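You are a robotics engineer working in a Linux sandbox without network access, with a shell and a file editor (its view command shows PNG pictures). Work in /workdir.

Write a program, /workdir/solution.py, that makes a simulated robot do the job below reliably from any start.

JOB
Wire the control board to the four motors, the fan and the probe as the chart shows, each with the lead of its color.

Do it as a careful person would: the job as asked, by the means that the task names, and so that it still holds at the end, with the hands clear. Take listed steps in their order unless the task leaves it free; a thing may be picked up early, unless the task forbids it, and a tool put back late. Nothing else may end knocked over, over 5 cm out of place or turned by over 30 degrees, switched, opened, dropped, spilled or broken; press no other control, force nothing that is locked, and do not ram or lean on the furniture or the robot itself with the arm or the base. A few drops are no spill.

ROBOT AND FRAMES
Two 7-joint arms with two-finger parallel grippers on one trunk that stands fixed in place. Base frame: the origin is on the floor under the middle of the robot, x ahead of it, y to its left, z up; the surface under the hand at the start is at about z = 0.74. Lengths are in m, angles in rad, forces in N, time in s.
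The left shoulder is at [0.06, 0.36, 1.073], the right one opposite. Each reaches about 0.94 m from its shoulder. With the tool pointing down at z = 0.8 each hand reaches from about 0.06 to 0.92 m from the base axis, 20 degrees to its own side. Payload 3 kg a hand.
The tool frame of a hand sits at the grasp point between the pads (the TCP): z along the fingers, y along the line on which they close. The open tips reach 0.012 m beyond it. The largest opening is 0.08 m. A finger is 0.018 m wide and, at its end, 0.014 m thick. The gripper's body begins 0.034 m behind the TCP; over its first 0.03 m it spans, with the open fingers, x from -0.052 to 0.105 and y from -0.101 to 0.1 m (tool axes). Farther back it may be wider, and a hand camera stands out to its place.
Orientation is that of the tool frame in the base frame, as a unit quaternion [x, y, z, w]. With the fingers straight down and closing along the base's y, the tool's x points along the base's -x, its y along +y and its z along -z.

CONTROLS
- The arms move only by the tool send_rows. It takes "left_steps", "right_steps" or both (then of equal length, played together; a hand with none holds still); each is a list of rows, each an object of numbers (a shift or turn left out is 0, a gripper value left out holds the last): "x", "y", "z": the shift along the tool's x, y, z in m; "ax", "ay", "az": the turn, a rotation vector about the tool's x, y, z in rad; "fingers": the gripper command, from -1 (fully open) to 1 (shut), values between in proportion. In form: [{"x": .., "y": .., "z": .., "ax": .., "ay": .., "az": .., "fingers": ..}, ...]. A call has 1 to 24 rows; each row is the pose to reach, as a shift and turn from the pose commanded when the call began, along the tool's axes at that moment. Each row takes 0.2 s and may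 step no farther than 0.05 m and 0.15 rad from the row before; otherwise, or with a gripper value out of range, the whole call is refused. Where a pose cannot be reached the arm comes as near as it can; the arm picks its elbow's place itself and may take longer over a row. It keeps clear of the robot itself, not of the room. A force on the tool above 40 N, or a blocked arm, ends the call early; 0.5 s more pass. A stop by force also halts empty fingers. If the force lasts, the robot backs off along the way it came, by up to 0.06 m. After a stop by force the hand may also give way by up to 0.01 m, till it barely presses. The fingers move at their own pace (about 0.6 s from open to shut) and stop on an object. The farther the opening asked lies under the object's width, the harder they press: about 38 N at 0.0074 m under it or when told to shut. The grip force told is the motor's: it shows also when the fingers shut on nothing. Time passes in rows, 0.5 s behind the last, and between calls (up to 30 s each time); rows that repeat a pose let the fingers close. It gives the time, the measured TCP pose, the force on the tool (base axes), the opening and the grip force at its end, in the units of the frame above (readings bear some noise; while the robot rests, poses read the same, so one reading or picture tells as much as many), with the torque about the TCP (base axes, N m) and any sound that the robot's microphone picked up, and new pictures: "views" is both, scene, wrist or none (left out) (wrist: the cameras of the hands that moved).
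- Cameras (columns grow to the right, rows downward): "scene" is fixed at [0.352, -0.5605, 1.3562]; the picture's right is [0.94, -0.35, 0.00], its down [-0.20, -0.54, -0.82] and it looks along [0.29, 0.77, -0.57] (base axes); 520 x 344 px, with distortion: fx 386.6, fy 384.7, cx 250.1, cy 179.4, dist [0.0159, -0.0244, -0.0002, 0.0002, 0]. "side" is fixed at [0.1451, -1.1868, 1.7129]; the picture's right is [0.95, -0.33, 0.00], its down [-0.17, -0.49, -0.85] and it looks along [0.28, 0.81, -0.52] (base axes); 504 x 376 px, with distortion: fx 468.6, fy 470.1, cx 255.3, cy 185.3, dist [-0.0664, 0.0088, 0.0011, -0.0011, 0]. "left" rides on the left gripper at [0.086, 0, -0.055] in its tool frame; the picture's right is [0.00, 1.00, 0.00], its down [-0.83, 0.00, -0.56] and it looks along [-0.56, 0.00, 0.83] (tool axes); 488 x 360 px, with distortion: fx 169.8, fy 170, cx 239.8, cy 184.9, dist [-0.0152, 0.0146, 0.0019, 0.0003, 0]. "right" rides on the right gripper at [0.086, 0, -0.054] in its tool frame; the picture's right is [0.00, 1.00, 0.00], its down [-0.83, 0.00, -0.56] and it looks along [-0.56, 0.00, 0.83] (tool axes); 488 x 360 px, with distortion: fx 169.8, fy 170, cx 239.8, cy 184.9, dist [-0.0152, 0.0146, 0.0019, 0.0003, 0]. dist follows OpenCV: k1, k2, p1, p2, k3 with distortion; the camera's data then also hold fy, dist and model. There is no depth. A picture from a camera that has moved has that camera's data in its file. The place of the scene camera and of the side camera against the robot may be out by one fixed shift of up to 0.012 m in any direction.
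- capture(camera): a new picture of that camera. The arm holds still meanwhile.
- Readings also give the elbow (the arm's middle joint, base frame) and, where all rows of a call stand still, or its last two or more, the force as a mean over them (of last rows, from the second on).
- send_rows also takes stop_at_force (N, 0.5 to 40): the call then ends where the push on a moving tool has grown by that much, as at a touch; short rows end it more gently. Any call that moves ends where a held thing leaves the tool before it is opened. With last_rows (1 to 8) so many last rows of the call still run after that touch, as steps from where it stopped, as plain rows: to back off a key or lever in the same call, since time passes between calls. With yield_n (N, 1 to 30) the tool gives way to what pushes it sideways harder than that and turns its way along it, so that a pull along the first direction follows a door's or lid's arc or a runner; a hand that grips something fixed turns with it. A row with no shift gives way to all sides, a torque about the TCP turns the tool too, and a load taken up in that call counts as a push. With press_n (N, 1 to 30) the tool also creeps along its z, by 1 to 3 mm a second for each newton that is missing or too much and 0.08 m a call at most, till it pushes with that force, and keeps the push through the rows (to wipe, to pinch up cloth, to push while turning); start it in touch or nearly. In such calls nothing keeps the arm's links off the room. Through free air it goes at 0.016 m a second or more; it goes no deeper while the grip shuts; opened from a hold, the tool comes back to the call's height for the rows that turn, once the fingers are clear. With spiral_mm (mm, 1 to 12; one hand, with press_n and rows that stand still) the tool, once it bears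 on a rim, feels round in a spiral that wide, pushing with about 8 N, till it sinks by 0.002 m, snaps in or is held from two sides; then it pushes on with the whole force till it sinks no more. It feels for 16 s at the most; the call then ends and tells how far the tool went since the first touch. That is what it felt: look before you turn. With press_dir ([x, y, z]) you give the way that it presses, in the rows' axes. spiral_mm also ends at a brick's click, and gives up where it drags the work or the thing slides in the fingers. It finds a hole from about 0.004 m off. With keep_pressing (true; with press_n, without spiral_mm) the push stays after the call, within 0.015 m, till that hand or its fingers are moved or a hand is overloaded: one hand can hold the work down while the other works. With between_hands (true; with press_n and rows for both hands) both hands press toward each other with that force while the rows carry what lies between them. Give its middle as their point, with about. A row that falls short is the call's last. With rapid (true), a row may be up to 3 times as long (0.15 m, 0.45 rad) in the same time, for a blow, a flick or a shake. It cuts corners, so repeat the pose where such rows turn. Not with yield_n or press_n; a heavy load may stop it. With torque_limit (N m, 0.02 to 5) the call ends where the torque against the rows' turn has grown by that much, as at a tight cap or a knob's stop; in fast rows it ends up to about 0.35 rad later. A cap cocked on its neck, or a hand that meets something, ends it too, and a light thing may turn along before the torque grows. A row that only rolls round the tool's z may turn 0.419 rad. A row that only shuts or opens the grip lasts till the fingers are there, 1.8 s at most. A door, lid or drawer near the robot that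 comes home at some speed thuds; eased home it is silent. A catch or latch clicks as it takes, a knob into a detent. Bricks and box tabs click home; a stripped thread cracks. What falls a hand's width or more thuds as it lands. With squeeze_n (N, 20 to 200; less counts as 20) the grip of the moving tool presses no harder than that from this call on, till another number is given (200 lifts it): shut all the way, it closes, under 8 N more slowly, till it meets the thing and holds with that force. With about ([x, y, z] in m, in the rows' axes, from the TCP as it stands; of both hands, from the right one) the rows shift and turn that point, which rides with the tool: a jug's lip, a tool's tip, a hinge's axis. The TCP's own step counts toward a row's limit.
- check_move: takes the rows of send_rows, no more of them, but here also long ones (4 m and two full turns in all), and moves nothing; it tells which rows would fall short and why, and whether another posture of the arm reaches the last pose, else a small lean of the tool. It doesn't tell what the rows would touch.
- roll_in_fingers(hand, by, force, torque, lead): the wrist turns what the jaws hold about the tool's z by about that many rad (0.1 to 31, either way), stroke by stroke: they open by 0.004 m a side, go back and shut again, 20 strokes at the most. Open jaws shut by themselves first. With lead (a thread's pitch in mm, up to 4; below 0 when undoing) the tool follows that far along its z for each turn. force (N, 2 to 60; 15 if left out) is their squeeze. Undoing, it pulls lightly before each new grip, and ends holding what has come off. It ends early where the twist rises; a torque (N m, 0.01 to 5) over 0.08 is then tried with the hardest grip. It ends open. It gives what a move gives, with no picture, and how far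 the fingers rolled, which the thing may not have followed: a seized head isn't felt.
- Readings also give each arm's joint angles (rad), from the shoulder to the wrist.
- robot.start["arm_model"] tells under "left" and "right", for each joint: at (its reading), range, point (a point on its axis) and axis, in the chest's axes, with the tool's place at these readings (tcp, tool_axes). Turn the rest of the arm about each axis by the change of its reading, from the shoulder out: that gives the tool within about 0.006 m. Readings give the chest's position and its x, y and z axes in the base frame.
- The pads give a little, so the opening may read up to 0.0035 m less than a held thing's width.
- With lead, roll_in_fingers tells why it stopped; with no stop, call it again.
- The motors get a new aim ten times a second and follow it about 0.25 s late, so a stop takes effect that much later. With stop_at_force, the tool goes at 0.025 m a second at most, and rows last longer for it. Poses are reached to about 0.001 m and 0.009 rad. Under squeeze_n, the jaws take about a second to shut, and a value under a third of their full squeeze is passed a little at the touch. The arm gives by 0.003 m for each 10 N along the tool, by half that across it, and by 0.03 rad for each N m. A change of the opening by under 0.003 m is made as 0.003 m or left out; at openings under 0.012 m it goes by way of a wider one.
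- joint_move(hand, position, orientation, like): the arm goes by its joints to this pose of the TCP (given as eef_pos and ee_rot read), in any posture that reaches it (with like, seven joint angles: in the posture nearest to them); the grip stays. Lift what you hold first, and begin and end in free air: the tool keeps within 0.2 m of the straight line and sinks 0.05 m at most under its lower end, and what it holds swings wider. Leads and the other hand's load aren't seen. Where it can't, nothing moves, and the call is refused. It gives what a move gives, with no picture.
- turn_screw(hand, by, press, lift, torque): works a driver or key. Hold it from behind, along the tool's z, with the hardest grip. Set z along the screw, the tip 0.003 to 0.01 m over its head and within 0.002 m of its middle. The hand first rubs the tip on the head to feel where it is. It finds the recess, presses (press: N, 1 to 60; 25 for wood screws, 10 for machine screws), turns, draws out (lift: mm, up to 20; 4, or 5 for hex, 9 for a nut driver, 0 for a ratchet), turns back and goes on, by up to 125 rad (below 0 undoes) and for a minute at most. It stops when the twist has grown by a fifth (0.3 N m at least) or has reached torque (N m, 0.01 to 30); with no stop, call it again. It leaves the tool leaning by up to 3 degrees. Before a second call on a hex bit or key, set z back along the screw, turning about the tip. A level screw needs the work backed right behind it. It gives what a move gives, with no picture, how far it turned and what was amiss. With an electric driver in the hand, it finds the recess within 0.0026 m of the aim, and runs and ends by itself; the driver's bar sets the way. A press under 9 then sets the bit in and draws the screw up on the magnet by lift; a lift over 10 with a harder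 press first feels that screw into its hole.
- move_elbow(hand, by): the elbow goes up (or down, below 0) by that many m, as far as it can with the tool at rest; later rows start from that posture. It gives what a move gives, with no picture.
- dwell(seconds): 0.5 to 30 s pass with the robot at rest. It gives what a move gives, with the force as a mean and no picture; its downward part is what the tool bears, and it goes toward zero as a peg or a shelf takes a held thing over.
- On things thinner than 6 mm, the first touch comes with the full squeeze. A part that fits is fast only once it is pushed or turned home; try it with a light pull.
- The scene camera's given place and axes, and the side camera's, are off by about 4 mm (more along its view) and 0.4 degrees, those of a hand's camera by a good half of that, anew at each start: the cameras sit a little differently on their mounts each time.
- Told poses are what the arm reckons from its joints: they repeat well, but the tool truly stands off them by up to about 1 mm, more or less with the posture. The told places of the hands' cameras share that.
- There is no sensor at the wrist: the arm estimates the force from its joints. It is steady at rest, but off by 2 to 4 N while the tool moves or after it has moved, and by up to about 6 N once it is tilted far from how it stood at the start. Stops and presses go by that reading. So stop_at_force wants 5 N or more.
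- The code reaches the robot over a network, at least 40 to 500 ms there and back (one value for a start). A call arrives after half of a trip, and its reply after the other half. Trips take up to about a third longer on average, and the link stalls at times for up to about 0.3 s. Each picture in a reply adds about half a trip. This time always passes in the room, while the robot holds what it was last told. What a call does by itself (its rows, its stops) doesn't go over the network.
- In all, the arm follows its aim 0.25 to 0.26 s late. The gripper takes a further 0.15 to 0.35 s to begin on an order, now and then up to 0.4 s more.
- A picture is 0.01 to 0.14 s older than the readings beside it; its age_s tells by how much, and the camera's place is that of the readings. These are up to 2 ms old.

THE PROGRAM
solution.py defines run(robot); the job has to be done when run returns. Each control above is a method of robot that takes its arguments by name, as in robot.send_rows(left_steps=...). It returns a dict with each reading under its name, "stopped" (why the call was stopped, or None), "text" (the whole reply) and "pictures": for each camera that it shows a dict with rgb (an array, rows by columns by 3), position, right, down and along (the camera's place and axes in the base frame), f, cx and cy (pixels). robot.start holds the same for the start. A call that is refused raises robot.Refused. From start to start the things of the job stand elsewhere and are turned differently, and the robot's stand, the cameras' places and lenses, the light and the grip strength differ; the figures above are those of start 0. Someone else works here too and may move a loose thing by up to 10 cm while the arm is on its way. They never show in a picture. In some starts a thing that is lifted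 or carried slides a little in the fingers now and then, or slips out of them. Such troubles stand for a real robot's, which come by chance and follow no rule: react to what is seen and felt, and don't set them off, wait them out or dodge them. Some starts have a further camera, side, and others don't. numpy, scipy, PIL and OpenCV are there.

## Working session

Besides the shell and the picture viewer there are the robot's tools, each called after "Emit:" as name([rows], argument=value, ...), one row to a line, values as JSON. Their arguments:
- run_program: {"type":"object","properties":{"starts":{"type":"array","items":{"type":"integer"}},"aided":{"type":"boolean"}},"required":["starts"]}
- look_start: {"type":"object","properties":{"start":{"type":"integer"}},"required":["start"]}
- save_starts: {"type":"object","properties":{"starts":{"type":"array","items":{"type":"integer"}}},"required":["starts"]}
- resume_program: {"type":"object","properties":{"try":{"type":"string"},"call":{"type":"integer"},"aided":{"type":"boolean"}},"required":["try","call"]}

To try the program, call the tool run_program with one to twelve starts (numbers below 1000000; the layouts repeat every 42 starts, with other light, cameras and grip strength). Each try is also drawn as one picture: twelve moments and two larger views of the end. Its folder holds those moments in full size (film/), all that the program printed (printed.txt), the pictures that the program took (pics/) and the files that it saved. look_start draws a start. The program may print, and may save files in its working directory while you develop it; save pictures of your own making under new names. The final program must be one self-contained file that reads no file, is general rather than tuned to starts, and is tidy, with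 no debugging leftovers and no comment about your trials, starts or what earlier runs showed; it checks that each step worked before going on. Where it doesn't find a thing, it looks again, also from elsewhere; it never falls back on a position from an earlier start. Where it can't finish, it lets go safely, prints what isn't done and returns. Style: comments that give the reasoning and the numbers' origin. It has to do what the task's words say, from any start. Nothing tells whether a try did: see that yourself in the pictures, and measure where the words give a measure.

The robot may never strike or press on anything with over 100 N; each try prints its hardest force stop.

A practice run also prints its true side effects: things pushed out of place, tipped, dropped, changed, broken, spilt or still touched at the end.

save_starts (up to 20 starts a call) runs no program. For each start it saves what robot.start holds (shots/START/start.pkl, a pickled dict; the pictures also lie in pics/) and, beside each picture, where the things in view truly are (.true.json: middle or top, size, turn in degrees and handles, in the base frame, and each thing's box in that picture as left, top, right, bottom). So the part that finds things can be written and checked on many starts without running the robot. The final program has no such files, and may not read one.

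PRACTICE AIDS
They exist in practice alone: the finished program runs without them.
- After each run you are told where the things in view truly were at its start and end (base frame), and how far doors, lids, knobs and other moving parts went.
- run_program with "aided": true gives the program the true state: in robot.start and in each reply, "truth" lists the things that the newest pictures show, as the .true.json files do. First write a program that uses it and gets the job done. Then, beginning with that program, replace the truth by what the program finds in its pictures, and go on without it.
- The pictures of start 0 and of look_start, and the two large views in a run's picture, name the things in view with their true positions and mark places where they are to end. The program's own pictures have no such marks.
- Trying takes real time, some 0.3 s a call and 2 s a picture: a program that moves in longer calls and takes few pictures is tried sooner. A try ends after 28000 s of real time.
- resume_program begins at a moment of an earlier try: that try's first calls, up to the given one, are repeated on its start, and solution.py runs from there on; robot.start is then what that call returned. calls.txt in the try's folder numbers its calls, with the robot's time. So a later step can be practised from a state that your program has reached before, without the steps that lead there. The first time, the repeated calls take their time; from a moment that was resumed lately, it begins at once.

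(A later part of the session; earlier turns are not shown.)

```bash
cd /workdir; cat src/30_plug.py
```

```text
# ---------------------------------------------------------------------------------------- plugs
def crosses_box(eye, points, low, high, before=np.inf):
    """Whether the sight lines to points pass through a box; with before=1, ahead of the points."""
    with np.errstate(divide="ignore", invalid="ignore"):
        a, b = ((corner - eye) / (points - eye) for corner in (low, high))
    enter, leave = np.minimum(a, b).max(1), np.maximum(a, b).min(1)
    return (enter < leave) & (enter < before)


# Test points in the plug's frame: in the body, just round it, on the nose and on the sleeve.
IN_BODY = np.r_[grid([-12, -6, 0, 6, 12], [-6, 0, 6], [6]), grid([-12, 0, 12], [-6, 6], [-5])] / 1000
ROUND_BODY = np.r_[grid([-12, -4, 4, 12], [-10.5, 10.5], [-7, 8]), grid([-17, 17], [-7.5, 7.5], [-7, 8])] / 1000
ON_NOSE = grid([18, 20.5], [-2.5, 2.5], [3]) / 1000
ON_SLEEVE = grid([-22, -19.5, -17], [0], [1]) / 1000


def plug_scores(view, color, origins, yaw):
    """How much a level plug at each origin looks like the picture: 1 is a perfect match."""
    frame = Frame(origins.mean(0), yaw)
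    eye = frame.local(view.position)

    def share(name, local):
        if not len(local):
            return 0.5
        return view.at(view.masks[name], origins[:, None] + local @ frame.axes.T).mean(1)

    def clear(local, margin, before=np.inf):
        return local[~crosses_box(eye, local, -BODY - margin, BODY + margin, before)]

    body = share(color, IN_BODY) - share(color, clear(ROUND_BODY, 0.001))
    nose = share("white", clear(ON_NOSE, 0.0005, 1))
    sleeve = share("black", clear(ON_SLEEVE, 0.0005, 1))
    return 0.6 * body + 0.15 * nose + 0.25 * sleeve


def match_plug(views, color, near):
    """The level plug close to a point that matches the views best: (score, frame)."""
    best = (-1.0, near, 0.0)
    rises = [0.0, 0.004, 0.008, 0.013, 0.018] if len(views) > 1 else [0.0]  # it may lie on other leads
    for step, turns in ((0.004, np.arange(0, 360, 15)), (0.0015, np.arange(-12, 13, 4)), (0.0006, (-3, 0, 3))):
        steps = np.arange(-2, 3) * step
        sight = views[0].position - best[1]
        origins = best[1] + grid(steps, steps, rises) @ [[1, 0, 0], [0, 1, 0], sight / sight[2]]
        for yaw in best[2] + np.radians(turns):
            scores = np.mean([plug_scores(view, color, origins, yaw) for view in views], axis=0)
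            if scores.max() > best[0]:
                best = (scores.max(), origins[scores.argmax()], yaw)
        rises = [0.0]
    return best[0], Frame(*best[1:])


def in_sight(view, points, margin=0):
    """Whether points show in the part of a hand's picture that its fingers never cover."""
    u, v = np.moveaxis(view.project(points), -1, 0)
    return (u > margin) & (u < view.grey.shape[1] - 1 - margin) & (v > margin) & (v < FINGER_ROW - margin)


def find_plugs(view, rig, color):
    """The loose plugs of that color on the bench as (score, frame), best first."""
    step = 0.003
    xs, ys = np.arange(-0.42, 0.08, step), np.arange(-0.62, 0.62, step)
    local = grid(xs, ys, [BODY[2] - SOCKET_HEIGHT])
    points = rig.point(local)
    usable = in_sight(view, points) & ((local[:, 0] < PLANK[0] - 0.004) | (np.abs(local[:, 1]) > PLANK[1]))
    cover = np.zeros(len(points))
    cover[usable] = view.at(view.masks[color], points[usable])
    # Blurred by 5 mm, a 16 mm body keeps 0.85 of its color and a 4 mm cord only a third.
    cover = ndimage.gaussian_filter(cover.reshape(len(xs), -1), 0.005 / step).ravel()
    found = []
    for _ in range(8):
        if cover.max() < 0.5:
            break
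        near = points[cover.argmax()]
        cover[np.linalg.norm(points - near, axis=1) < 0.018] = 0
        found.append(match_plug([view], color, near))
    plugs = []
    for score, frame in sorted(found, key=lambda item: -item[0]):
        if score > 0.2 and all(np.linalg.norm(frame.origin - other.origin) > 0.014 for _, other in plugs):
            plugs.append((score, frame))
    return plugs


def box_outline(eye, low, high, count):
    """Points on the edges that bound a box as seen from eye, each with its edge's direction."""
    middle, half = np.add(low, high) / 2, np.subtract(high, low) / 2
    rows = []
    for k in range(3):
        i, j = (k + 1) % 3, (k + 2) % 3
        for a, b in grid([-1, 1], [-1, 1]):
            if (a * (eye - middle)[i] > half[i]) != (b * (eye - middle)[j] > half[j]):
                for t in np.linspace(-0.8, 0.8, count):
                    point = middle.copy()
                    point[[i, j, k]] += a * half[i], b * half[j], t * half[k]
                    rows.append(np.r_[point, np.eye(3)[k]])
    return np.array(rows)


def plug_outline(eye, color):
    """The outline of what shows the plug's color, in its frame: (points, directions)."""
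    body = (EDGE_ROUNDING - BODY, BODY - EDGE_ROUNDING)
    rows = box_outline(eye, *body, 6)
    if color == "white":  # the light grey nose does not stand out from this body
        nose = box_outline(eye, *NOSE_BOX, 3)
        rows = np.r_[rows[~crosses_box(eye, rows[:, :3], *NOSE_BOX)], nose[~crosses_box(eye, nose[:, :3], *body)]]
    rows = rows[~crosses_box(eye, rows[:, :3], *SLEEVE_BOX)]
    return rows[:, :3], rows[:, 3:]


def find_edges(view, color, plug, reach):
    """A plug's outline within reach pixels of where it should be.

    Gives points on it (plug frame), the edge's pixel and normal for each, and which were seen.
    """
    local, directions = plug_outline(plug.local(view.position), color)
    uv = view.project(plug.point(local))
    normals = (view.project(plug.point(local + 0.001 * directions)) - uv)[:, ::-1] * [1, -1]
    normals /= np.linalg.norm(normals, axis=1, keepdims=True) + 1e-9
    normals *= np.sign(((uv - view.project(plug.origin)) * normals).sum(1))[:, None]
    steps = np.arange(-reach, reach + 0.01, 0.125)

    def profile(image, offset):
        return sample(image, uv[:, None] + (steps[:, None] + offset) * normals[:, None])

    # An edge is a jump in the picture with the plug's color inside it and not outside.
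    mask = view.masks[color]
    jump = np.linalg.norm(profile(view.balanced, 0.75) - profile(view.balanced, -0.75), axis=2)
    leaves = profile(mask, -2.0) * (1 - np.minimum(profile(mask, 2.0), profile(mask, 3.5)))
    strength = ndimage.gaussian_filter1d(jump, 4, axis=1) * ramp(leaves, 0.1, 0.5)
    return local, uv + steps[strength.argmax(1), None] * normals, normals, strength.max(1) > 0.08


def fit_outline(views, color, plug, spread, reaches):
    """Fit the body's outline to the pictures' edges: (frame, share of the outline that is met).

    The plug is where it is said to be, give or take spread (along, across, up, yaw, pitch, roll);
    reaches lists how many pixels to search in each round.
    """
    def frame_of(x):
        return Frame.of(plug.numbers + np.r_[axes_at(plug.yaw) @ x[:3], x[3:]])

    def misses(x):
        frame = frame_of(x)
        return np.concatenate([((view.project(frame.point(local)) - pixels) * normals).sum(1)[seen]
                               for view, (local, pixels, normals, seen) in zip(views, edges)])

    x = np.zeros(6)
    for reach in reaches:
        edges = [find_edges(view, color, frame_of(x), reach) for view in views]
        x = least_squares(lambda x: np.r_[misses(x) / 0.7, x / spread], x, loss="soft_l1", x_scale=spread).x
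    return frame_of(x), np.sum(np.abs(misses(x)) < 1.2) / sum(len(edge[0]) for edge in edges)


def refine_lying(views, color, plug):
    """A loose plug, which may lie askew on other leads."""
    return fit_outline(views, color, plug, [0.002, 0.002, 0.002, 0.1, 0.08, 0.08], (3.5, 2.5, 1.5))


def refine_held(view, color, plug):
    """A plug between the pads, which leave it free only to slide and tip."""
    return fit_outline([view], color, plug, [0.001, 0.0006, 0.002, 0.02, 0.05, 0.005], (7, 4, 2))


def filled(views, points, color, plug):
    """Which points lie in some lead, the given plug and the start of its cord aside.

    That is so where all the views that see a point show the same lead color there.
    """
    seen = np.array([in_sight(view, points) for view in views])
    hull = [SLEEVE_END - 0.02, -0.0105, -0.009], [TIP + 0.002, 0.0105, 0.009]
    on_plug = np.mean([crosses_box(plug.local(view.position), plug.local(points), *hull) for view in views], 0)
    taken = np.zeros(len(points), bool)
    for name in COLORS:
        # Widening by a pixel makes up for what the views disagree by.
        shows = np.array([view.at(cv2.dilate(view.masks[name], None), points) > 0.5 for view in views])
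        mistakable = name in (color, "white")  # every nose looks white
        taken |= (shows | ~seen).all(0) & ~(mistakable & (on_plug > 0.5))
    return taken & (seen.sum(0) > 1)


def cord_course(one, other):
    """About where the cord between two plugs runs: a cubic curve of the cord's length."""
    t = np.linspace(0, 1, 40)[:, None]
    a, b = (plug.point([SLEEVE_END, 0, 0]) for plug in (one, other))
    for pull in np.arange(0.3, 0.0, -0.01):
        curve = ((1 - t) ** 3 * a + 3 * (1 - t) ** 2 * t * (a - pull * one.ahead)
                 + 3 * (1 - t) * t ** 2 * (b - pull * other.ahead) + t ** 3 * b)
        if np.linalg.norm(np.diff(curve, axis=0), axis=1).sum() < CORD_LENGTH:
            break
    return curve
```

```bash
cd /workdir; cat src/40_arm.py src/50_job.py
```

```text
# ----------------------------------------------------------------------------------------- arms
class Snag(Exception):
    """A step did not work out."""


class Arm:
    """One arm with its camera. A hand's pose is a Frame at the TCP whose x points the way the
    camera looks and whose pitch is the fingers' lean."""

    TOOL = np.diag([-1.0, 1.0, -1.0])  # the tool's axes in that frame

    def __init__(self, robot, name, side):
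        self.robot, self.name, self.side = robot, name, side
        self.shoulder = np.add(robot.start["chest position"], [0.06, side * 0.36, 0.0])
        self.rest = Frame([0.45, 0.05 + side * 0.48, 0.98], 0.0, LEAN)
        self.mounts = []
        self.note(robot.start)
        self.aim = self.pose

    def note(self, reply):
        self.reply = reply
        axes = Rotation.from_quat(reply[self.name + "_ee_rot"]).as_matrix() @ self.TOOL
        yaw, pitch, roll = Rotation.from_matrix(axes).as_euler("ZYX")
        self.pose = Frame(reply[self.name + "_eef_pos"], yaw, -pitch, roll)
        self.gap = reply[self.name + "_finger_gap"]
        self.force = np.array(reply[self.name + "_force"])
        picture = reply.get("pictures", {}).get(self.name)
        if picture and self.gap > 0.078 and len(self.mounts) < 7:
            mount = measure_mount(picture, self.pose.origin, axes @ self.TOOL, self.gap)
            if mount is not None:
                self.mounts.append(mount)

    def view(self):
        """The picture that came with the last move."""
        mount = np.median(self.mounts, axis=0) if self.mounts else np.zeros(4)
        return View(self.reply["pictures"][self.name], mount)

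    def spare_reach(self, pose):
        """How much farther the arm could stretch. The lengths are those of the arm's model: the
        wrist lies 0.207 m behind the TCP and 0.088 m aside, at most 0.712 m from the shoulder."""
        up = pose.axes[:, 2]
        out = pose.origin + 0.207 * up - self.shoulder
        return 0.712 - np.hypot(out @ up, np.linalg.norm(np.cross(out, up)) - 0.088)

    def move(self, *poses, step=0.045, gap=None, settle=0, **options):
        """Go through the poses, step metres to a row. False if the move was stopped."""
        path, last = [], self.aim
        for pose in poses:
            a, b = last.numbers, pose.numbers
            count = max(np.linalg.norm((b - a)[:3]) / step, np.abs(b - a)[3:].sum() / 0.14, 1)
            path += [Frame.of(x) for x in np.linspace(a, b, int(np.ceil(count)) + 1)[1:]]
            last = pose
        path += [last] * settle
        views = options.pop("views", "none")
        for first in range(0, len(path), 24):
            part, tool = path[first:first + 24], self.aim.axes @ self.TOOL
            rows = []
            for pose in part:
                turn = Rotation.from_matrix(tool.T @ pose.axes @ self.TOOL).as_rotvec()
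                values = np.r_[(pose.origin - self.aim.origin) @ tool, turn]
                rows.append(dict(zip(("x", "y", "z", "ax", "ay", "az"), map(float, values))))
                if gap is not None:
                    rows[-1]["fingers"] = float(1 - 2 * gap / WIDE_OPEN)
            self.note(self.robot.send_rows(**{self.name + "_steps": rows}, **options,
                                           views=views if first + 24 >= len(path) else "none"))
            trace_move(self, part[-1])
            if self.reply["stopped"]:
                self.aim = self.pose
                return False
            # Rows count from the pose last commanded, which a stop sets to about where the tool
            # is. Leaning toward the readings keeps their noise at those stops from adding up.
            asked, got = part[-1].numbers, self.pose.numbers
            free = np.abs(got - asked)[:3].max() < 0.003 and np.linalg.norm(self.force) < 6
            self.aim = Frame.of(asked + 0.3 * free * np.clip(got - asked, -0.01, 0.01))
        return True

    def reach(self, *poses, **options):
        """A move that has to arrive."""
        if not self.move(*poses, **options):
            raise Snag(f"the {self.name} hand was stopped")
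        if np.linalg.norm(self.pose.origin - poses[-1].origin) > 0.006:
            raise Snag(f"the {self.name} hand fell short")

    def travel(self, pose, **options):
        """Take the empty hand somewhere, never crossing lower than where it begins or ends."""
        here = self.aim
        rise = max(TABLE_ABOUT + HOVER - here.origin[2], 0.0)
        self.reach(*([here.shifted(rise * UP)] if rise > 0.01 else []), pose, **options)

    def look(self, pose, gap=WIDE_OPEN):
        """A picture from that pose, or from as near to it as the arm reaches."""
        while self.spare_reach(pose) < 0:
            pose = pose.shifted(0.01 * (self.shoulder - pose.origin) * [1, 1, 0])
        self.travel(pose, gap=gap, settle=2, views="wrist")
        return self.view()

    def set_gap(self, gap):
        self.move(self.aim, gap=gap, settle=1)


class Hold(namedtuple("Hold", "offset turn tilt")):
    """How a plug sits in a hand: its middle in the hand's frame, its yaw and pitch less the hand's."""

    def plug(self, hand):
        return Frame(hand.point(self.offset), hand.yaw + self.turn, hand.pitch + self.tilt)

    def hand(self, plug):
        angles = plug.yaw - self.turn, plug.pitch - self.tilt
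        return Frame(plug.origin - axes_at(*angles) @ self.offset, *angles)


# -------------------------------------------------------------------------------------- the job
Sighting = namedtuple("Sighting", "color plug score covered")


def grip_pose(plug, along=0.0, turn=0.0, roll=0.0):
    """The hand's pose for gripping a plug. Past 22 degrees of lean the camera meets the bench."""
    forward = np.sign(np.cos(turn))
    lean = np.clip(LEAN + forward * plug.pitch, np.radians(5), np.radians(22))
    return Frame(plug.origin + (GRIP[0] + along) * plug.ahead + (GRIP[2] + 0.008 * abs(roll)) * UP,
                 plug.yaw + turn, lean, roll)


def hand_points(gap):
    """Points on the fingers and on the underside of the hand's body, in the hand's frame."""
    fingers = [grid([-0.01, 0, 0.01], side * (gap / 2 + np.linspace(0, thick, 3)), [z])
               for side in (-1, 1) for thick, z in ((0.014, -0.012), (0.014, 0.002), (0.026, 0.02))]
    return np.vstack([grid([-0.03, 0, 0.035], np.linspace(-0.1, 0.1, 21), [0.034]), *fingers])


class Job:
    def __init__(self, robot):
        self.arms = Arm(robot, "left", 1), Arm(robot, "right", -1)
        self.busy = self.arms[0]
        self.rig = None
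        self.wanted = {}  # a socket's y -> the color of its lead
        self.seated = set()
        self.failures = Counter()  # by socket
        self.loose = []  # the loose plugs, as last seen
        self.overview = None

    def take(self, arm):
        """Clear the bench for one arm."""
        for other in self.arms:
            if other is not arm and np.linalg.norm(other.aim.origin - other.rest.origin) > 0.02:
                other.travel(other.rest)
        self.busy = arm
        return arm

    def arm_for(self, *poses):
        """The arm that reaches all the poses, or None; the busy one, unless it has to stretch."""
        spare = {arm: min(arm.spare_reach(pose) for pose in poses) for arm in self.arms}
        return max((arm for arm in self.arms if spare[arm] > 0), default=None,
                   key=lambda arm: (min(spare[arm], 0.025), arm is self.busy))

    def pose(self, x, y, height, lean=LEAN):
        """A hand's pose that faces the rig, in the rig's x and y, that high over the bench."""
        return Frame(self.rig.point([x, y, height - SOCKET_HEIGHT]), self.rig.yaw, lean)

    def look(self, pose):
        arm = self.arm_for(pose) or max(self.arms, key=lambda arm: arm.spare_reach(pose))
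        return self.take(arm).look(pose)

    def find_rig(self):
        for arm in self.arms:
            arm.look(arm.rest)
        for x, y, z in ((0.62, 0.16, 0.97), (0.55, 0.3, 1.0), (0.55, -0.1, 1.0), (0.5, 0.1, 1.08)):
            self.overview = self.look(Frame([x, y, z], 0.0, np.radians(25)))
            self.rig = find_board(self.overview)
            if self.rig:
                return
        raise Snag("the board was not found")

    def face_views(self, back=0.02, height=0.085):
        views = {}
        for group in (DEVICES[:3], PORTS, DEVICES[3:]):
            view = self.look(self.pose(-back, np.mean(group), height))
            views.update({y: view for y in group})
        return views

    def read_sockets(self):
        views = self.face_views()
        for ys, reach in ((PORTS[2:4], 0.012), (PORTS, 0.008), (PORTS + DEVICES, 0.006)):
            found = [(views[y], y, *find_socket(views[y], self.rig, y, reach)) for y in ys]
            self.rig, misses = fit_rig(self.rig, [f[:3] for f in found if f[3] > 0.4])
        trace("rig", self.rig.origin * 1000, self.rig.yaw, misses.max())
        return [read_labels(self.rig, {y: views[y] for y in ys}) for ys in (PORTS, DEVICES)]

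    def read_chart(self):
        for x, y, height in ((0.0, -0.02, 0.25), (-0.03, -0.02, 0.26), (0.02, 0.0, 0.24), (0.0, -0.05, 0.26)):
            view = self.look(self.pose(x, y, height, np.radians(42)))
            view.table_rgb = self.overview.table_rgb
            rows = read_chart(view)
            if rows:
                return rows
        raise Snag("the chart could not be read")

    def open_sockets(self, color):
        return sorted(y for y, c in self.wanted.items() if c == color and y not in self.seated)

    def plug_at(self, y, depth=NOSE_LENGTH, rise=0.0):
        """A plug whose tip is that deep in a socket."""
        return Frame(self.rig.point([depth - TIP, y, rise]), self.rig.yaw)

    def scan(self, x, y, height=0.19):
        view = self.overview = self.look(self.pose(x, y, height))
        loose = []
        for color in COLORS:
            if not self.open_sockets(color):
                continue
            others = np.max([view.masks[name] for name in COLORS if name != color], axis=0)
            top = grid(np.arange(-0.028, 0.01, 0.002), [-0.007, 0, 0.007], [0.009])
            found = [Sighting(color, plug, score, view.at(others, plug.point(top)).sum() > 2)
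                     for score, plug in find_plugs(view, self.rig, color) if score > 0.4]
            found += [old for old in self.loose if old.color == color and not in_sight(view, old.plug.origin, 40)
                      and all(np.linalg.norm(old.plug.origin - new.plug.origin) > 0.03 for new in found)]
            loose += sorted(found, key=lambda seen: -min(seen.score, 0.65))[:len(self.open_sockets(color))]
        self.loose = loose
        trace("scan", [(s.color, *np.r_[self.rig.local(s.plug.origin)[:2] * 1000, np.degrees(s.plug.yaw), s.score * 100, s.covered].round().astype(int).tolist()) for s in loose])

    def all_found(self):
        return sum(seen.score > 0.62 for seen in self.loose) == len(self.wanted) - len(self.seated)

    def search(self, x):
        for y in sorted((-0.32, 0.0, 0.32), key=lambda y: abs(y - self.rig.local(self.busy.aim.origin)[1])):
            if not self.all_found():
                self.scan(x, y)

    def options(self):
        """What could be plugged in next: (cost, sighting, socket)."""
        for seen in self.loose:
            sockets = self.open_sockets(seen.color)
            partners = [other.plug for other in self.loose if other.color == seen.color and other is not seen]
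            for y in sockets:
                other_y = next(k for k, color in self.wanted.items() if color == seen.color and k != y)
                cost = 0.6 * self.failures[y] + seen.covered + 3 * (seen.score < 0.62)
                if partners:
                    side = np.sign(y - other_y)
                    left = np.cross(UP, seen.plug.ahead + partners[0].ahead)
                    cost += 3 * (side * (seen.plug.origin - partners[0].origin) @ left < 0)
                    cost += 2 * (side * (y - self.rig.local(partners[0].origin)[1]) < 0.035)
                elif len(sockets) == 2:
                    cost += 2
                course = cord_course(self.plug_at(y), partners[0] if partners else self.plug_at(other_y))
                for other in self.loose:
                    if other.color != seen.color:
                        cost += ramp(np.linalg.norm((course - other.plug.origin)[:, :2], axis=1).min(), 0.05, 0.015)
                yield cost + 0.5 * np.linalg.norm(seen.plug.origin - self.busy.aim.origin), seen, y

    def choose(self):
        best = min(self.options(), key=lambda option: option[0], default=None)
        if best:
            x, y, _ = self.rig.local(best[1].plug.origin)
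            self.scan(min(x - 0.04, -0.13), y)
        self.search(-0.17)
        if not self.loose:
            self.search(-0.28)
        return min(self.options(), key=lambda option: option[0], default=None)

    def clearance(self, pose, gap=AROUND_PLUG):
        """How far the hand stays over the rig and its seated plugs."""
        x, y, z = self.rig.local(pose.point(hand_points(gap))).T
        boxes = [(PLANK[0], 0.0, PLANK[1], -0.022), (0.0, 0.0, 0.34, 0.028), (0.008, self.probe, 0.008, 0.072)]
        boxes += [(0.012, at, 0.012, 0.048) for at in DEVICES]
        boxes += [(SLEEVE_END - BODY[0], at, BODY[1], BODY[2]) for at in self.seated]
        return min(np.min(z[(x > front - 0.003) & (np.abs(y - at) < half + 0.003)] - top, initial=1.0)
                   for front, at, half, top in boxes)

    def inspect(self, arm, color, plug):
        """Look at a plug from three sides: (the views, its frame)."""
        for _ in range(3):
            yaw = plug.yaw if abs(plug.yaw) < MOST_YAW else plug.yaw + np.pi
            hover = Frame(np.r_[plug.origin[:2], TABLE_ABOUT + HOVER], yaw, LEAN)
            views = [arm.look(hover.shifted(axes_at(yaw) @ [0.025, 0, 0.025]), AROUND_PLUG)]
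            found = [p for score, p in find_plugs(views[0], self.rig, color) if score > 0.35]
            if not found:
                raise Snag("the plug is no longer there")
            old, plug = plug, min(found, key=lambda p: np.linalg.norm(p.origin - plug.origin))
            if np.linalg.norm(plug.origin - old.origin) < 0.025:
                break
        for side in (-1, 1):
            views.append(arm.look(hover.shifted(axes_at(yaw) @ [-0.02, side * 0.055, 0]), AROUND_PLUG))
        score, plug = match_plug(views, color, plug.origin)
        plug, met = refine_lying(views, color, plug)
        trace("lying", color, self.rig.local(plug.origin) * 1000, np.degrees(plug.numbers[3:]), score, met)
        if score < 0.35:
            raise Snag("the plug is not clearly seen")
        return views, plug

    def plan_grip(self, arm, plug):
        """The hand's pose for a plug, and whether that grip is fit for plugging it in."""
        back = 0.0 if abs(plug.yaw) < MOST_YAW else np.pi
        ways = grid([0, -0.012, -0.026], [0, -0.25, 0.25, -0.5, 0.5], [0, -0.17, 0.17, -0.3, 0.3])
        for along, turn, roll in sorted(ways, key=lambda way: np.abs(way) @ [30, 1, 2]):
            pose = grip_pose(plug, along, back + turn, roll)
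            gap = AROUND_PLUG + 0.02 * abs(turn)
            if self.clearance(pose, gap) > 0 and arm.spare_reach(pose) > -0.002:
                trace("grip", along, turn + back, roll)
                return pose, gap, not (along or back or turn or roll)
        raise Snag("there is no room for the hand")

    def plan_landing(self, arm, views, color, plug, grip, tries):
        """Where the fingers come down to slide in under other cords; None if there are none."""
        level = Frame(grip.origin - GRIP[2] * UP, grip.yaw)
        step = 0.003
        heights = np.arange(0.002, 0.036, step)

        def cords_in(xs, half_width, x=0.0, y=0.0):
            local = grid(x + np.arange(*xs, step), y + np.arange(-half_width, half_width + 0.001, step), heights)
            return filled(views, level.point(local), color, plug).sum()

        over, under = cords_in((-0.024, 0.028), 0.009), cords_in((-0.014, 0.011), 0.021)
        trace("cords", over, under)
        if over + under < 4 and tries % 2 == 0:
            return None
        options = []
        for x, y in grid([-0.04, -0.055, -0.07], np.arange(-3, 4) * 0.015):
            way = [grip.shifted(level.axes @ [x, side, 0.005]) for side in (y, 0)]
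            if min(map(self.clearance, way)) > 0 and arm.spare_reach(way[0]) > 0:
                crowd = cords_in((-0.015, 0.012), 0.018, x, y) + 0.5 * cords_in((0.012, 0.03), 0.012, x, y)
                options.append((crowd + 200 * np.hypot(x, y), x, y, way))
        if not options:
            return None
        options.sort(key=lambda option: option[0])
        trace("landing", [np.array(o[:3]) * [1, 1000, 1000] for o in options[:3]])
        return options[tries // 2 % len(options)][3]

    def lower(self, arm, pose, gap):
        arm.travel(Frame(np.r_[pose.origin[:2], TABLE_ABOUT + HOVER], *pose.numbers[3:]), gap=gap)
        arm.reach(pose, step=0.005, stop_at_force=10)

    def pick(self, arm, color, plug, tries):
        """Grip a plug and free it: (its frame, whether the grip is fit for plugging it in)."""
        views, plug = self.inspect(arm, color, plug)
        grip, gap, fit = self.plan_grip(arm, plug)
        way = self.plan_landing(arm, views, color, plug, grip, tries)
        if way:
            self.lower(arm, way[0], 0.0)
            arm.reach(way[1], step=0.005, stop_at_force=12)
            arm.set_gap(gap)
            arm.reach(way[1].shifted(-0.005 * UP), grip, step=0.005, stop_at_force=12)
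        else:
            self.lower(arm, grip, gap)
        arm.set_gap(0.0)
        trace("gap", arm.gap)
        if arm.gap < 0.0015:
            raise Snag("the fingers shut on nothing")
        fit = fit and 0.0143 < arm.gap < 0.0162
        hold = Hold(arm.aim.local(plug.origin) * [1, 0, 1], plug.yaw - grip.yaw if not fit else 0.0, plug.pitch - grip.pitch if fit else -LEAN)
        if way:
            arm.reach(*way[::-1], step=0.01)
        return hold, fit

    def push(self, arm, entry):
        """Push the held plug into the socket; the hand is at entry when the tip is at its mouth."""
        for force in (16, 30, 30):
            if arm.move(entry.shifted(0.02 * self.rig.ahead), step=0.0015, stop_at_force=force):
                snapped = "snap" in arm.reply["text"]
                arm.move(arm.pose)
            else:
                snapped = "snap" in arm.reply["text"]
            depth = (arm.pose.origin - entry.origin) @ self.rig.axes
            trace("push", force, snapped, depth * 1000)
            if snapped or depth[0] < 0.002:
                break
        return snapped

    def insert(self, arm, color, hold, y):
        lift = arm.aim.shifted((self.rig.origin[2] + 0.036 - arm.aim.origin[2]) * UP)
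        arm.reach(lift, *(hold.hand(self.plug_at(y, depth, 0.025)) for depth in (-0.06, -0.02)), step=0.02)
        for _ in range(2):
            arm.reach(hold.hand(self.plug_at(y, -0.02, -0.0065)), step=0.012, settle=2, views="wrist")
            view = arm.view()
            held, met = refine_held(view, color, hold.plug(arm.pose))
            socket, match = find_socket(view, self.rig, y, 0.004)
            trace("held", (held.origin - hold.plug(arm.pose).origin) * 1000, np.degrees([held.yaw, held.pitch]), met, "socket", (self.rig.local(socket) - [0, y, 0]) * 1000, match)
            if met < 0.55 or np.abs(held.local(arm.pose.origin) - GRIP).max() > 0.005:
                raise Snag("the plug has slipped")
            if match < 0.55:
                if self.failures[y] < 2:
                    raise Snag("the socket is hidden")
                socket = self.rig.point([0, y, 0])
            hold = Hold(arm.pose.local(held.origin), 0.0, held.pitch - arm.pose.pitch)
            for pitch in np.radians([0, 2, -2, 4, -4, 6, -6]):
                entry = hold.hand(Frame(socket - axes_at(self.rig.yaw, pitch) @ [TIP, 0, 0], self.rig.yaw, pitch))
                if entry.pitch < np.radians(27) and entry.pitch > np.radians(8) and arm.spare_reach(entry.shifted(0.016 * self.rig.ahead)) > 0:
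                    break
            else:
                raise Snag("the plug is tipped")
            entry = entry.shifted(arm.aim.origin - arm.pose.origin)
            arm.reach(entry.shifted(-0.012 * self.rig.ahead), entry.shifted(-0.004 * self.rig.ahead), step=0.006)
            if self.push(arm, entry):
                self.seated.add(y)
                arm.set_gap(0.023)
                arm.reach(arm.aim.shifted(0.045 * UP), step=0.015)
                return
            arm.reach(entry.shifted(-0.01 * self.rig.ahead), step=0.004)
        raise Snag("the plug does not go in")

    def put_down(self, arm, color, hold, y):
        """Lay the held plug on a bare spot from which some arm can take it to its socket."""
        view = self.overview
        leads = np.max([view.masks[name] for name in COLORS], axis=0)
        patch = grid(np.arange(-0.04, 0.04, 0.003), np.arange(-0.027, 0.028, 0.003), [0])
        yaw = np.clip(-hold.turn, -MOST_YAW, MOST_YAW) + hold.turn
        options = []
        for x, side in grid(np.arange(-0.22, -0.09, 0.02), np.arange(-0.24, 0.25, 0.015)):
            plug = Frame(self.rig.point([x, y + side, BODY[2] - SOCKET_HEIGHT]), self.rig.yaw + yaw)
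            pose = hold.hand(plug)
            pose = Frame(np.r_[pose.origin[:2], plug.origin[2] + GRIP[2] + 0.001], pose.yaw, LEAN)
            if arm.spare_reach(pose) > 0 and self.clearance(pose) > 0:
                points = plug.point(patch)
                crowd = np.where(in_sight(view, points), view.at(leads, points), 0.1).mean()
                onward = self.arm_for(grip_pose(plug).shifted([0.02, 0, 0]), grip_pose(self.plug_at(y, 0.017)))
                options.append((3 * crowd + np.hypot(x + 0.13, side) + (onward is None), pose))
        pose = min(options, key=lambda option: option[0])[1]
        trace("put", self.rig.local(pose.origin) * 1000, np.degrees(pose.yaw))
        top = self.rig.origin[2] + 0.036
        arm.reach(*(p.shifted((top - p.origin[2]) * UP) for p in (arm.aim, pose)), step=0.02)
        arm.move(pose, step=0.005, stop_at_force=8)
        arm.set_gap(max(AROUND_PLUG, arm.gap + 0.01))

    def connect(self, seen, y):
        grip = grip_pose(seen.plug)
        arm = self.arm_for(grip, grip_pose(self.plug_at(y, 0.017)))
        direct = arm is not None
        arm = self.take(arm or max(self.arms, key=lambda arm: arm.spare_reach(grip)))
        trace("CONNECT", seen.color, y, arm.name, direct)
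        self.loose = [other for other in self.loose if other is not seen]
        hold, fit = self.pick(arm, seen.color, seen.plug, self.failures[y])
        try:
            if not (fit and direct):
                raise Snag("the plug has to be taken anew")
            self.insert(arm, seen.color, hold, y)
        except Snag:
            if y not in self.seated and arm.gap > 0.0015:
                self.put_down(arm, seen.color, hold, y)
            raise

    def run(self):
        self.find_rig()
        rows = self.read_chart()
        ports, devices = self.read_sockets()
        self.probe = devices["PROBE"]
        for port, color, device in rows:
            self.wanted[ports[port]] = self.wanted[devices[device]] = color
        while len(self.seated) < 12 and sum(self.failures.values()) < 12:
            option = self.choose()
            if not option:
                break
            cost, seen, y = option
            trace("cost", cost)
            try:
                self.connect(seen, y)
            except Snag as snag:
                trace("SNAG", seen.color, snag)
                self.failures[y] += 1
                self.busy.set_gap(max(AROUND_PLUG, self.busy.gap))
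        self.face_views()
        self.take(None)
        print("RESULT", len(self.seated), dict(self.failures), self.arms[1].reply["time"])


def run(robot):
    Job(robot).run()
```

```bash
cd /workdir; cat lib.py; cat devlog.py; cat build.py; cat tr.py; cat sh.py; ls runs; ls runs/* | head -40
```

```text
import glob
from util import load,readlog,handpic,save,pickle,json
from mont import mont
for _f in sorted(glob.glob('/workdir/src/*.py')): exec(compile(open(_f).read(),_f,'exec'))
np.set_printoptions(precision=2,suppress=True,linewidth=170)
def pose(o,c): return np.array(o[c+'_eef_pos']),Rotation.from_quat(o[c+'_ee_rot']).as_matrix()
TR={}
def trace(*a):
    TR[a[0]]=a[1:]
    if a[0]!='patches' and TR.get('on',1): print('   ',*a)
import itertools,time
def draw(im,v,fr,col=(0,255,255),Z=1,o=(0,0),half=None):
    half=BODY if half is None else half
    V=grid([-1,1],[-1,1],[-1,1])*half
    uv=(v.project(fr.point(np.r_[V,[[0,0,0.007],[TIP,0,0.004]]]))-o+.5)*Z-.5
    P=lambda i:tuple(np.round(uv[i]).astype(int).tolist())
    for i in range(8):
        for j in range(i):
            if bin(i^j).count('1')==1: cv2.line(im,P(i),P(j),col,1)
    cv2.line(im,P(8),P(9),col,1)
def zoom(v,fr,Z=3,r=40,txt=''):
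    o=np.round(v.project(fr.origin)).astype(int)-r
    im=cv2.getRectSubPix(np.ascontiguousarray(v.pixels[:,:,::-1]),(2*r,2*r),(float(o[0]+r-.5),float(o[1]+r-.5)))
    im=cv2.resize(im,None,fx=Z,fy=Z,interpolation=cv2.INTER_CUBIC); draw(im,v,fr,Z=Z,o=o)
    return im[::-1,::-1].copy()
def true_plugs(T):
    out=[]
    for t in T:
        if 'plug' in t['name'] and 'white' not in t['name']:
            y=np.radians(t['yaw']+90); out.append((t['name'].split()[0],Frame(t['centre']-0.0045*unit(y),y)))
        if t['name']=='white lead':
            e=np.array(sorted(sorted(t['corners'])[2:],key=lambda c:c[1])); d=e[1]-e[0]; y=np.arctan2(-d[0],d[1])
            out+=[('white',Frame(q+0.0198*unit(y),y)) for q in e]
    return out
import re,functools
class Run:
    def __init__(s,name):
        r,st=name.split('_'); s.d=f'runs/{int(r):03d}_start{st}'; s.L=L=readlog(s.d); s.T=open(s.d+'/trace.txt').read(); s.M={}
        for c in ['left','right']:
            m=[]
            for n,o in L.items():
                if len(m)<7 and c in o['pictures'] and o[c+'_finger_gap']>0.078:
                    k=measure_mount(o['pictures'][c],*pose(o,c),o[c+'_finger_gap'])
                    if k is not None: m.append(k)
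            s.M[c]=np.median(m,0)
        m=re.search(r'rig \[(.*?)\] (\S+)',s.T); s.rig=Frame(np.array(m.group(1).split(),float)/1000,float(m.group(2)))
    def V(s,n): c,p=handpic(s.L[n]); return View(p,s.M[c])
    def hand(s,n):
        p,R=pose(s.L[n],handpic(s.L[n])[0]); y,pi,r=Rotation.from_matrix(R@np.diag([-1,1,-1])).as_euler('ZYX'); return Frame(p,y,-pi,r)
    def lying(s):
        for m in re.finditer(r'\[(\d+)\] lying (\w+) \[(.*?)\] \[(.*?)\]',s.T):
            yield int(m.group(1)),m.group(2),Frame(s.rig.point(np.array(m.group(3).split(),float)/1000),*np.radians(np.array(m.group(4).split(),float)))
    def held(s):
        for m in re.finditer(r'\[(\d+)\] (CONNECT (\w+) (\S+)|held)',s.T):
            if m.group(3): c=m.group(3); y=min(PORTS+DEVICES,key=lambda k:abs(k-float(m.group(4))))
            else: yield int(m.group(1)),c,y


# ---- development wrapper (not part of the final program)
import pickle as _pk
np.set_printoptions(precision=1, suppress=True, linewidth=200)
def trace(*a):
    if a[0] != 'patches': print(*[round(float(x), 4 if abs(x) < 0.1 else 2) if isinstance(x, (float, np.floating)) else x for x in a])
def trace_move(arm, goal):
    e = [l[:230] for l in arm.reply['text'].split('\n') if l and not l.startswith(('left_', 'right_', 'chest', 'time', 'left joints', 'right joints', 'stops so far'))]
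    miss = (arm.pose.origin - goal.origin) * 1000
    if e or np.linalg.norm(miss) > 3: print('    ', arm.name, miss, arm.reply[arm.name + '_force'], arm.gap, e)
class _Log:
    def __init__(s, r):
        s._r = r; s.start = r.start; s.Refused = r.Refused; s.n = 0; s.f = open('log.pkl', 'wb'); s._put('start', {}, r.start)
    def _put(s, name, kw, o):
        d = dict(o); d['pictures'] = {c: dict(p, rgb=cv2.imencode('.png', p['rgb'])[1]) for c, p in o.get('pictures', {}).items()}
        _pk.dump((s.n, name, kw, d), s.f); s.f.flush()
    def __getattr__(s, name):
        def call(**kw):
            o = getattr(s._r, name)(**kw); s.n += 1; s._put(name, kw, o); return o
        return call
_run = run
def run(robot):
    import builtins, traceback
    lg = _Log(robot); out = open('trace.txt', 'w')
    globals()['print'] = lambda *a: builtins.print(f'[{lg.n}]', *a, file=out, flush=True)
    try:
        _run(lg)
    except Exception:
        builtins.print(traceback.format_exc(), file=out, flush=True)
import sys,glob,re
s=''.join(open(f).read() for f in sorted(glob.glob('/workdir/src/*.py')))
if 'final' in sys.argv: s=re.sub(r'^ *trace(_move)?\(.*\n','',s,flags=re.M)
else: s+=open('/workdir/devlog.py').read()
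compile(s,'solution.py','exec'); open('/workdir/solution.py','w').write(s); print(len(s.split('\n')),'lines')
import sys,re,glob
# tr.py run[_start] [all] : one line per attempt; only the troubled ones unless 'all'
for a in sys.argv[1:]:
    if not a[0].isdigit(): continue
    r=a.split('_')
    for d in sorted(glob.glob(f'runs/{int(r[0]):03d}_start{r[1] if len(r)>1 else "*"}')):
        print('==',d); cur=[]; out=[cur]
        for l in open(d+'/trace.txt'):
            m=re.match(r'\[(\d+)\] +(.*)',l)
            if not m: out.append([l.rstrip()+' SNAG']); continue
            n,t=m.groups(); t=re.sub(r' +',' ',t).replace('[ ','[').replace(' ]',']')
            if t.startswith(('scan','read','cost')) or 'changed by as much' in t or "['heard: snap']" in t: continue
            if t.startswith(('CONNECT','RESULT','CHECK')): cur=[]; out.append(cur)
            if t.startswith('landing'): t='land '+re.findall(r'\[([^\[\]]*)\]',t)[0]
            if t.startswith(('lying','put')): t=re.sub(r'\[[^\]]*\]',lambda m:re.sub(r'\.\d*','',m.group()),t)
            if t=='grip 0.0 0.0 0.0' or re.match(r'gap 0.01(5[0-4]?|49)$',t) or t=='cords 0 0': continue
            t=t.replace('CONNECT ','').replace('the force on the tool passed its limit','').replace(' (the readings are from after the stop); the commanded pose is now the measured one','').replace('False','F').replace('True','T')
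            cur.append((f'{n}:' if t.startswith(('lying','held','left','right','SNAG')) else '')+t[:200])
        for c in out:
            s=' | '.join(c)
            if 'all' in sys.argv or 'RESULT' in s or ('res' not in sys.argv and ('SNAG' in s or 'stopped' in s or 'reach' in s or s.count('held')>1)): print(s)
import sys,glob,cv2
from util import *
from mont import mont
# sh.py cols scale [crop=l,t,r,b] run_start:a-b,c ...   -> tmp/m.png
cols,sc=int(sys.argv[1]),float(sys.argv[2]); ims=[];lab=[];crop=None
for a in sys.argv[3:]:
    if a.startswith('crop='): crop=eval(a[5:]); continue
    r,ns=a.split(':'); r,s=r.split('_'); L=readlog(f'runs/{int(r):03d}_start{s}')
    for q in ns.split(','):
        lo,hi=(max(L)-int(q[1:]),max(L)) if q[0]=='e' else (int(q.split('-')[0]),int(q.split('-')[-1]))
        for n in range(lo,hi+1):
            if n in L and handpic(L[n]): c,p=handpic(L[n]); ims.append(p['rgb'][::-1,::-1,::-1].copy()); lab.append(f'{r}_{s} {n} {c[0]}')
mont(ims,'tmp/m.png',cols,sc,labels=lab,crop=crop); print(len(ims))
003_start0
004_start0
005_start0
006_start0
006_start1
006_start10
006_start14
006_start23
006_start31
006_start36
006_start7
007_start0
007_start1
007_start10
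007_start7
008_start0
008_start1
008_start10
008_start7
009_start0
009_start10
009_start23
009_start7
runs/003_start0:
calls.txt
film
film.png
pics
printed.txt
solution.py

runs/004_start0:
calls.txt
film
film.png
pics
printed.txt
solution.py

runs/005_start0:
calls.txt
film
film.png
pics
printed.txt
solution.py

runs/006_start0:
calls.txt
film
film.png
log.pkl
pics
printed.txt
solution.py

runs/006_start1:
calls.txt
film
film.png
log.pkl
pics
printed.txt
```

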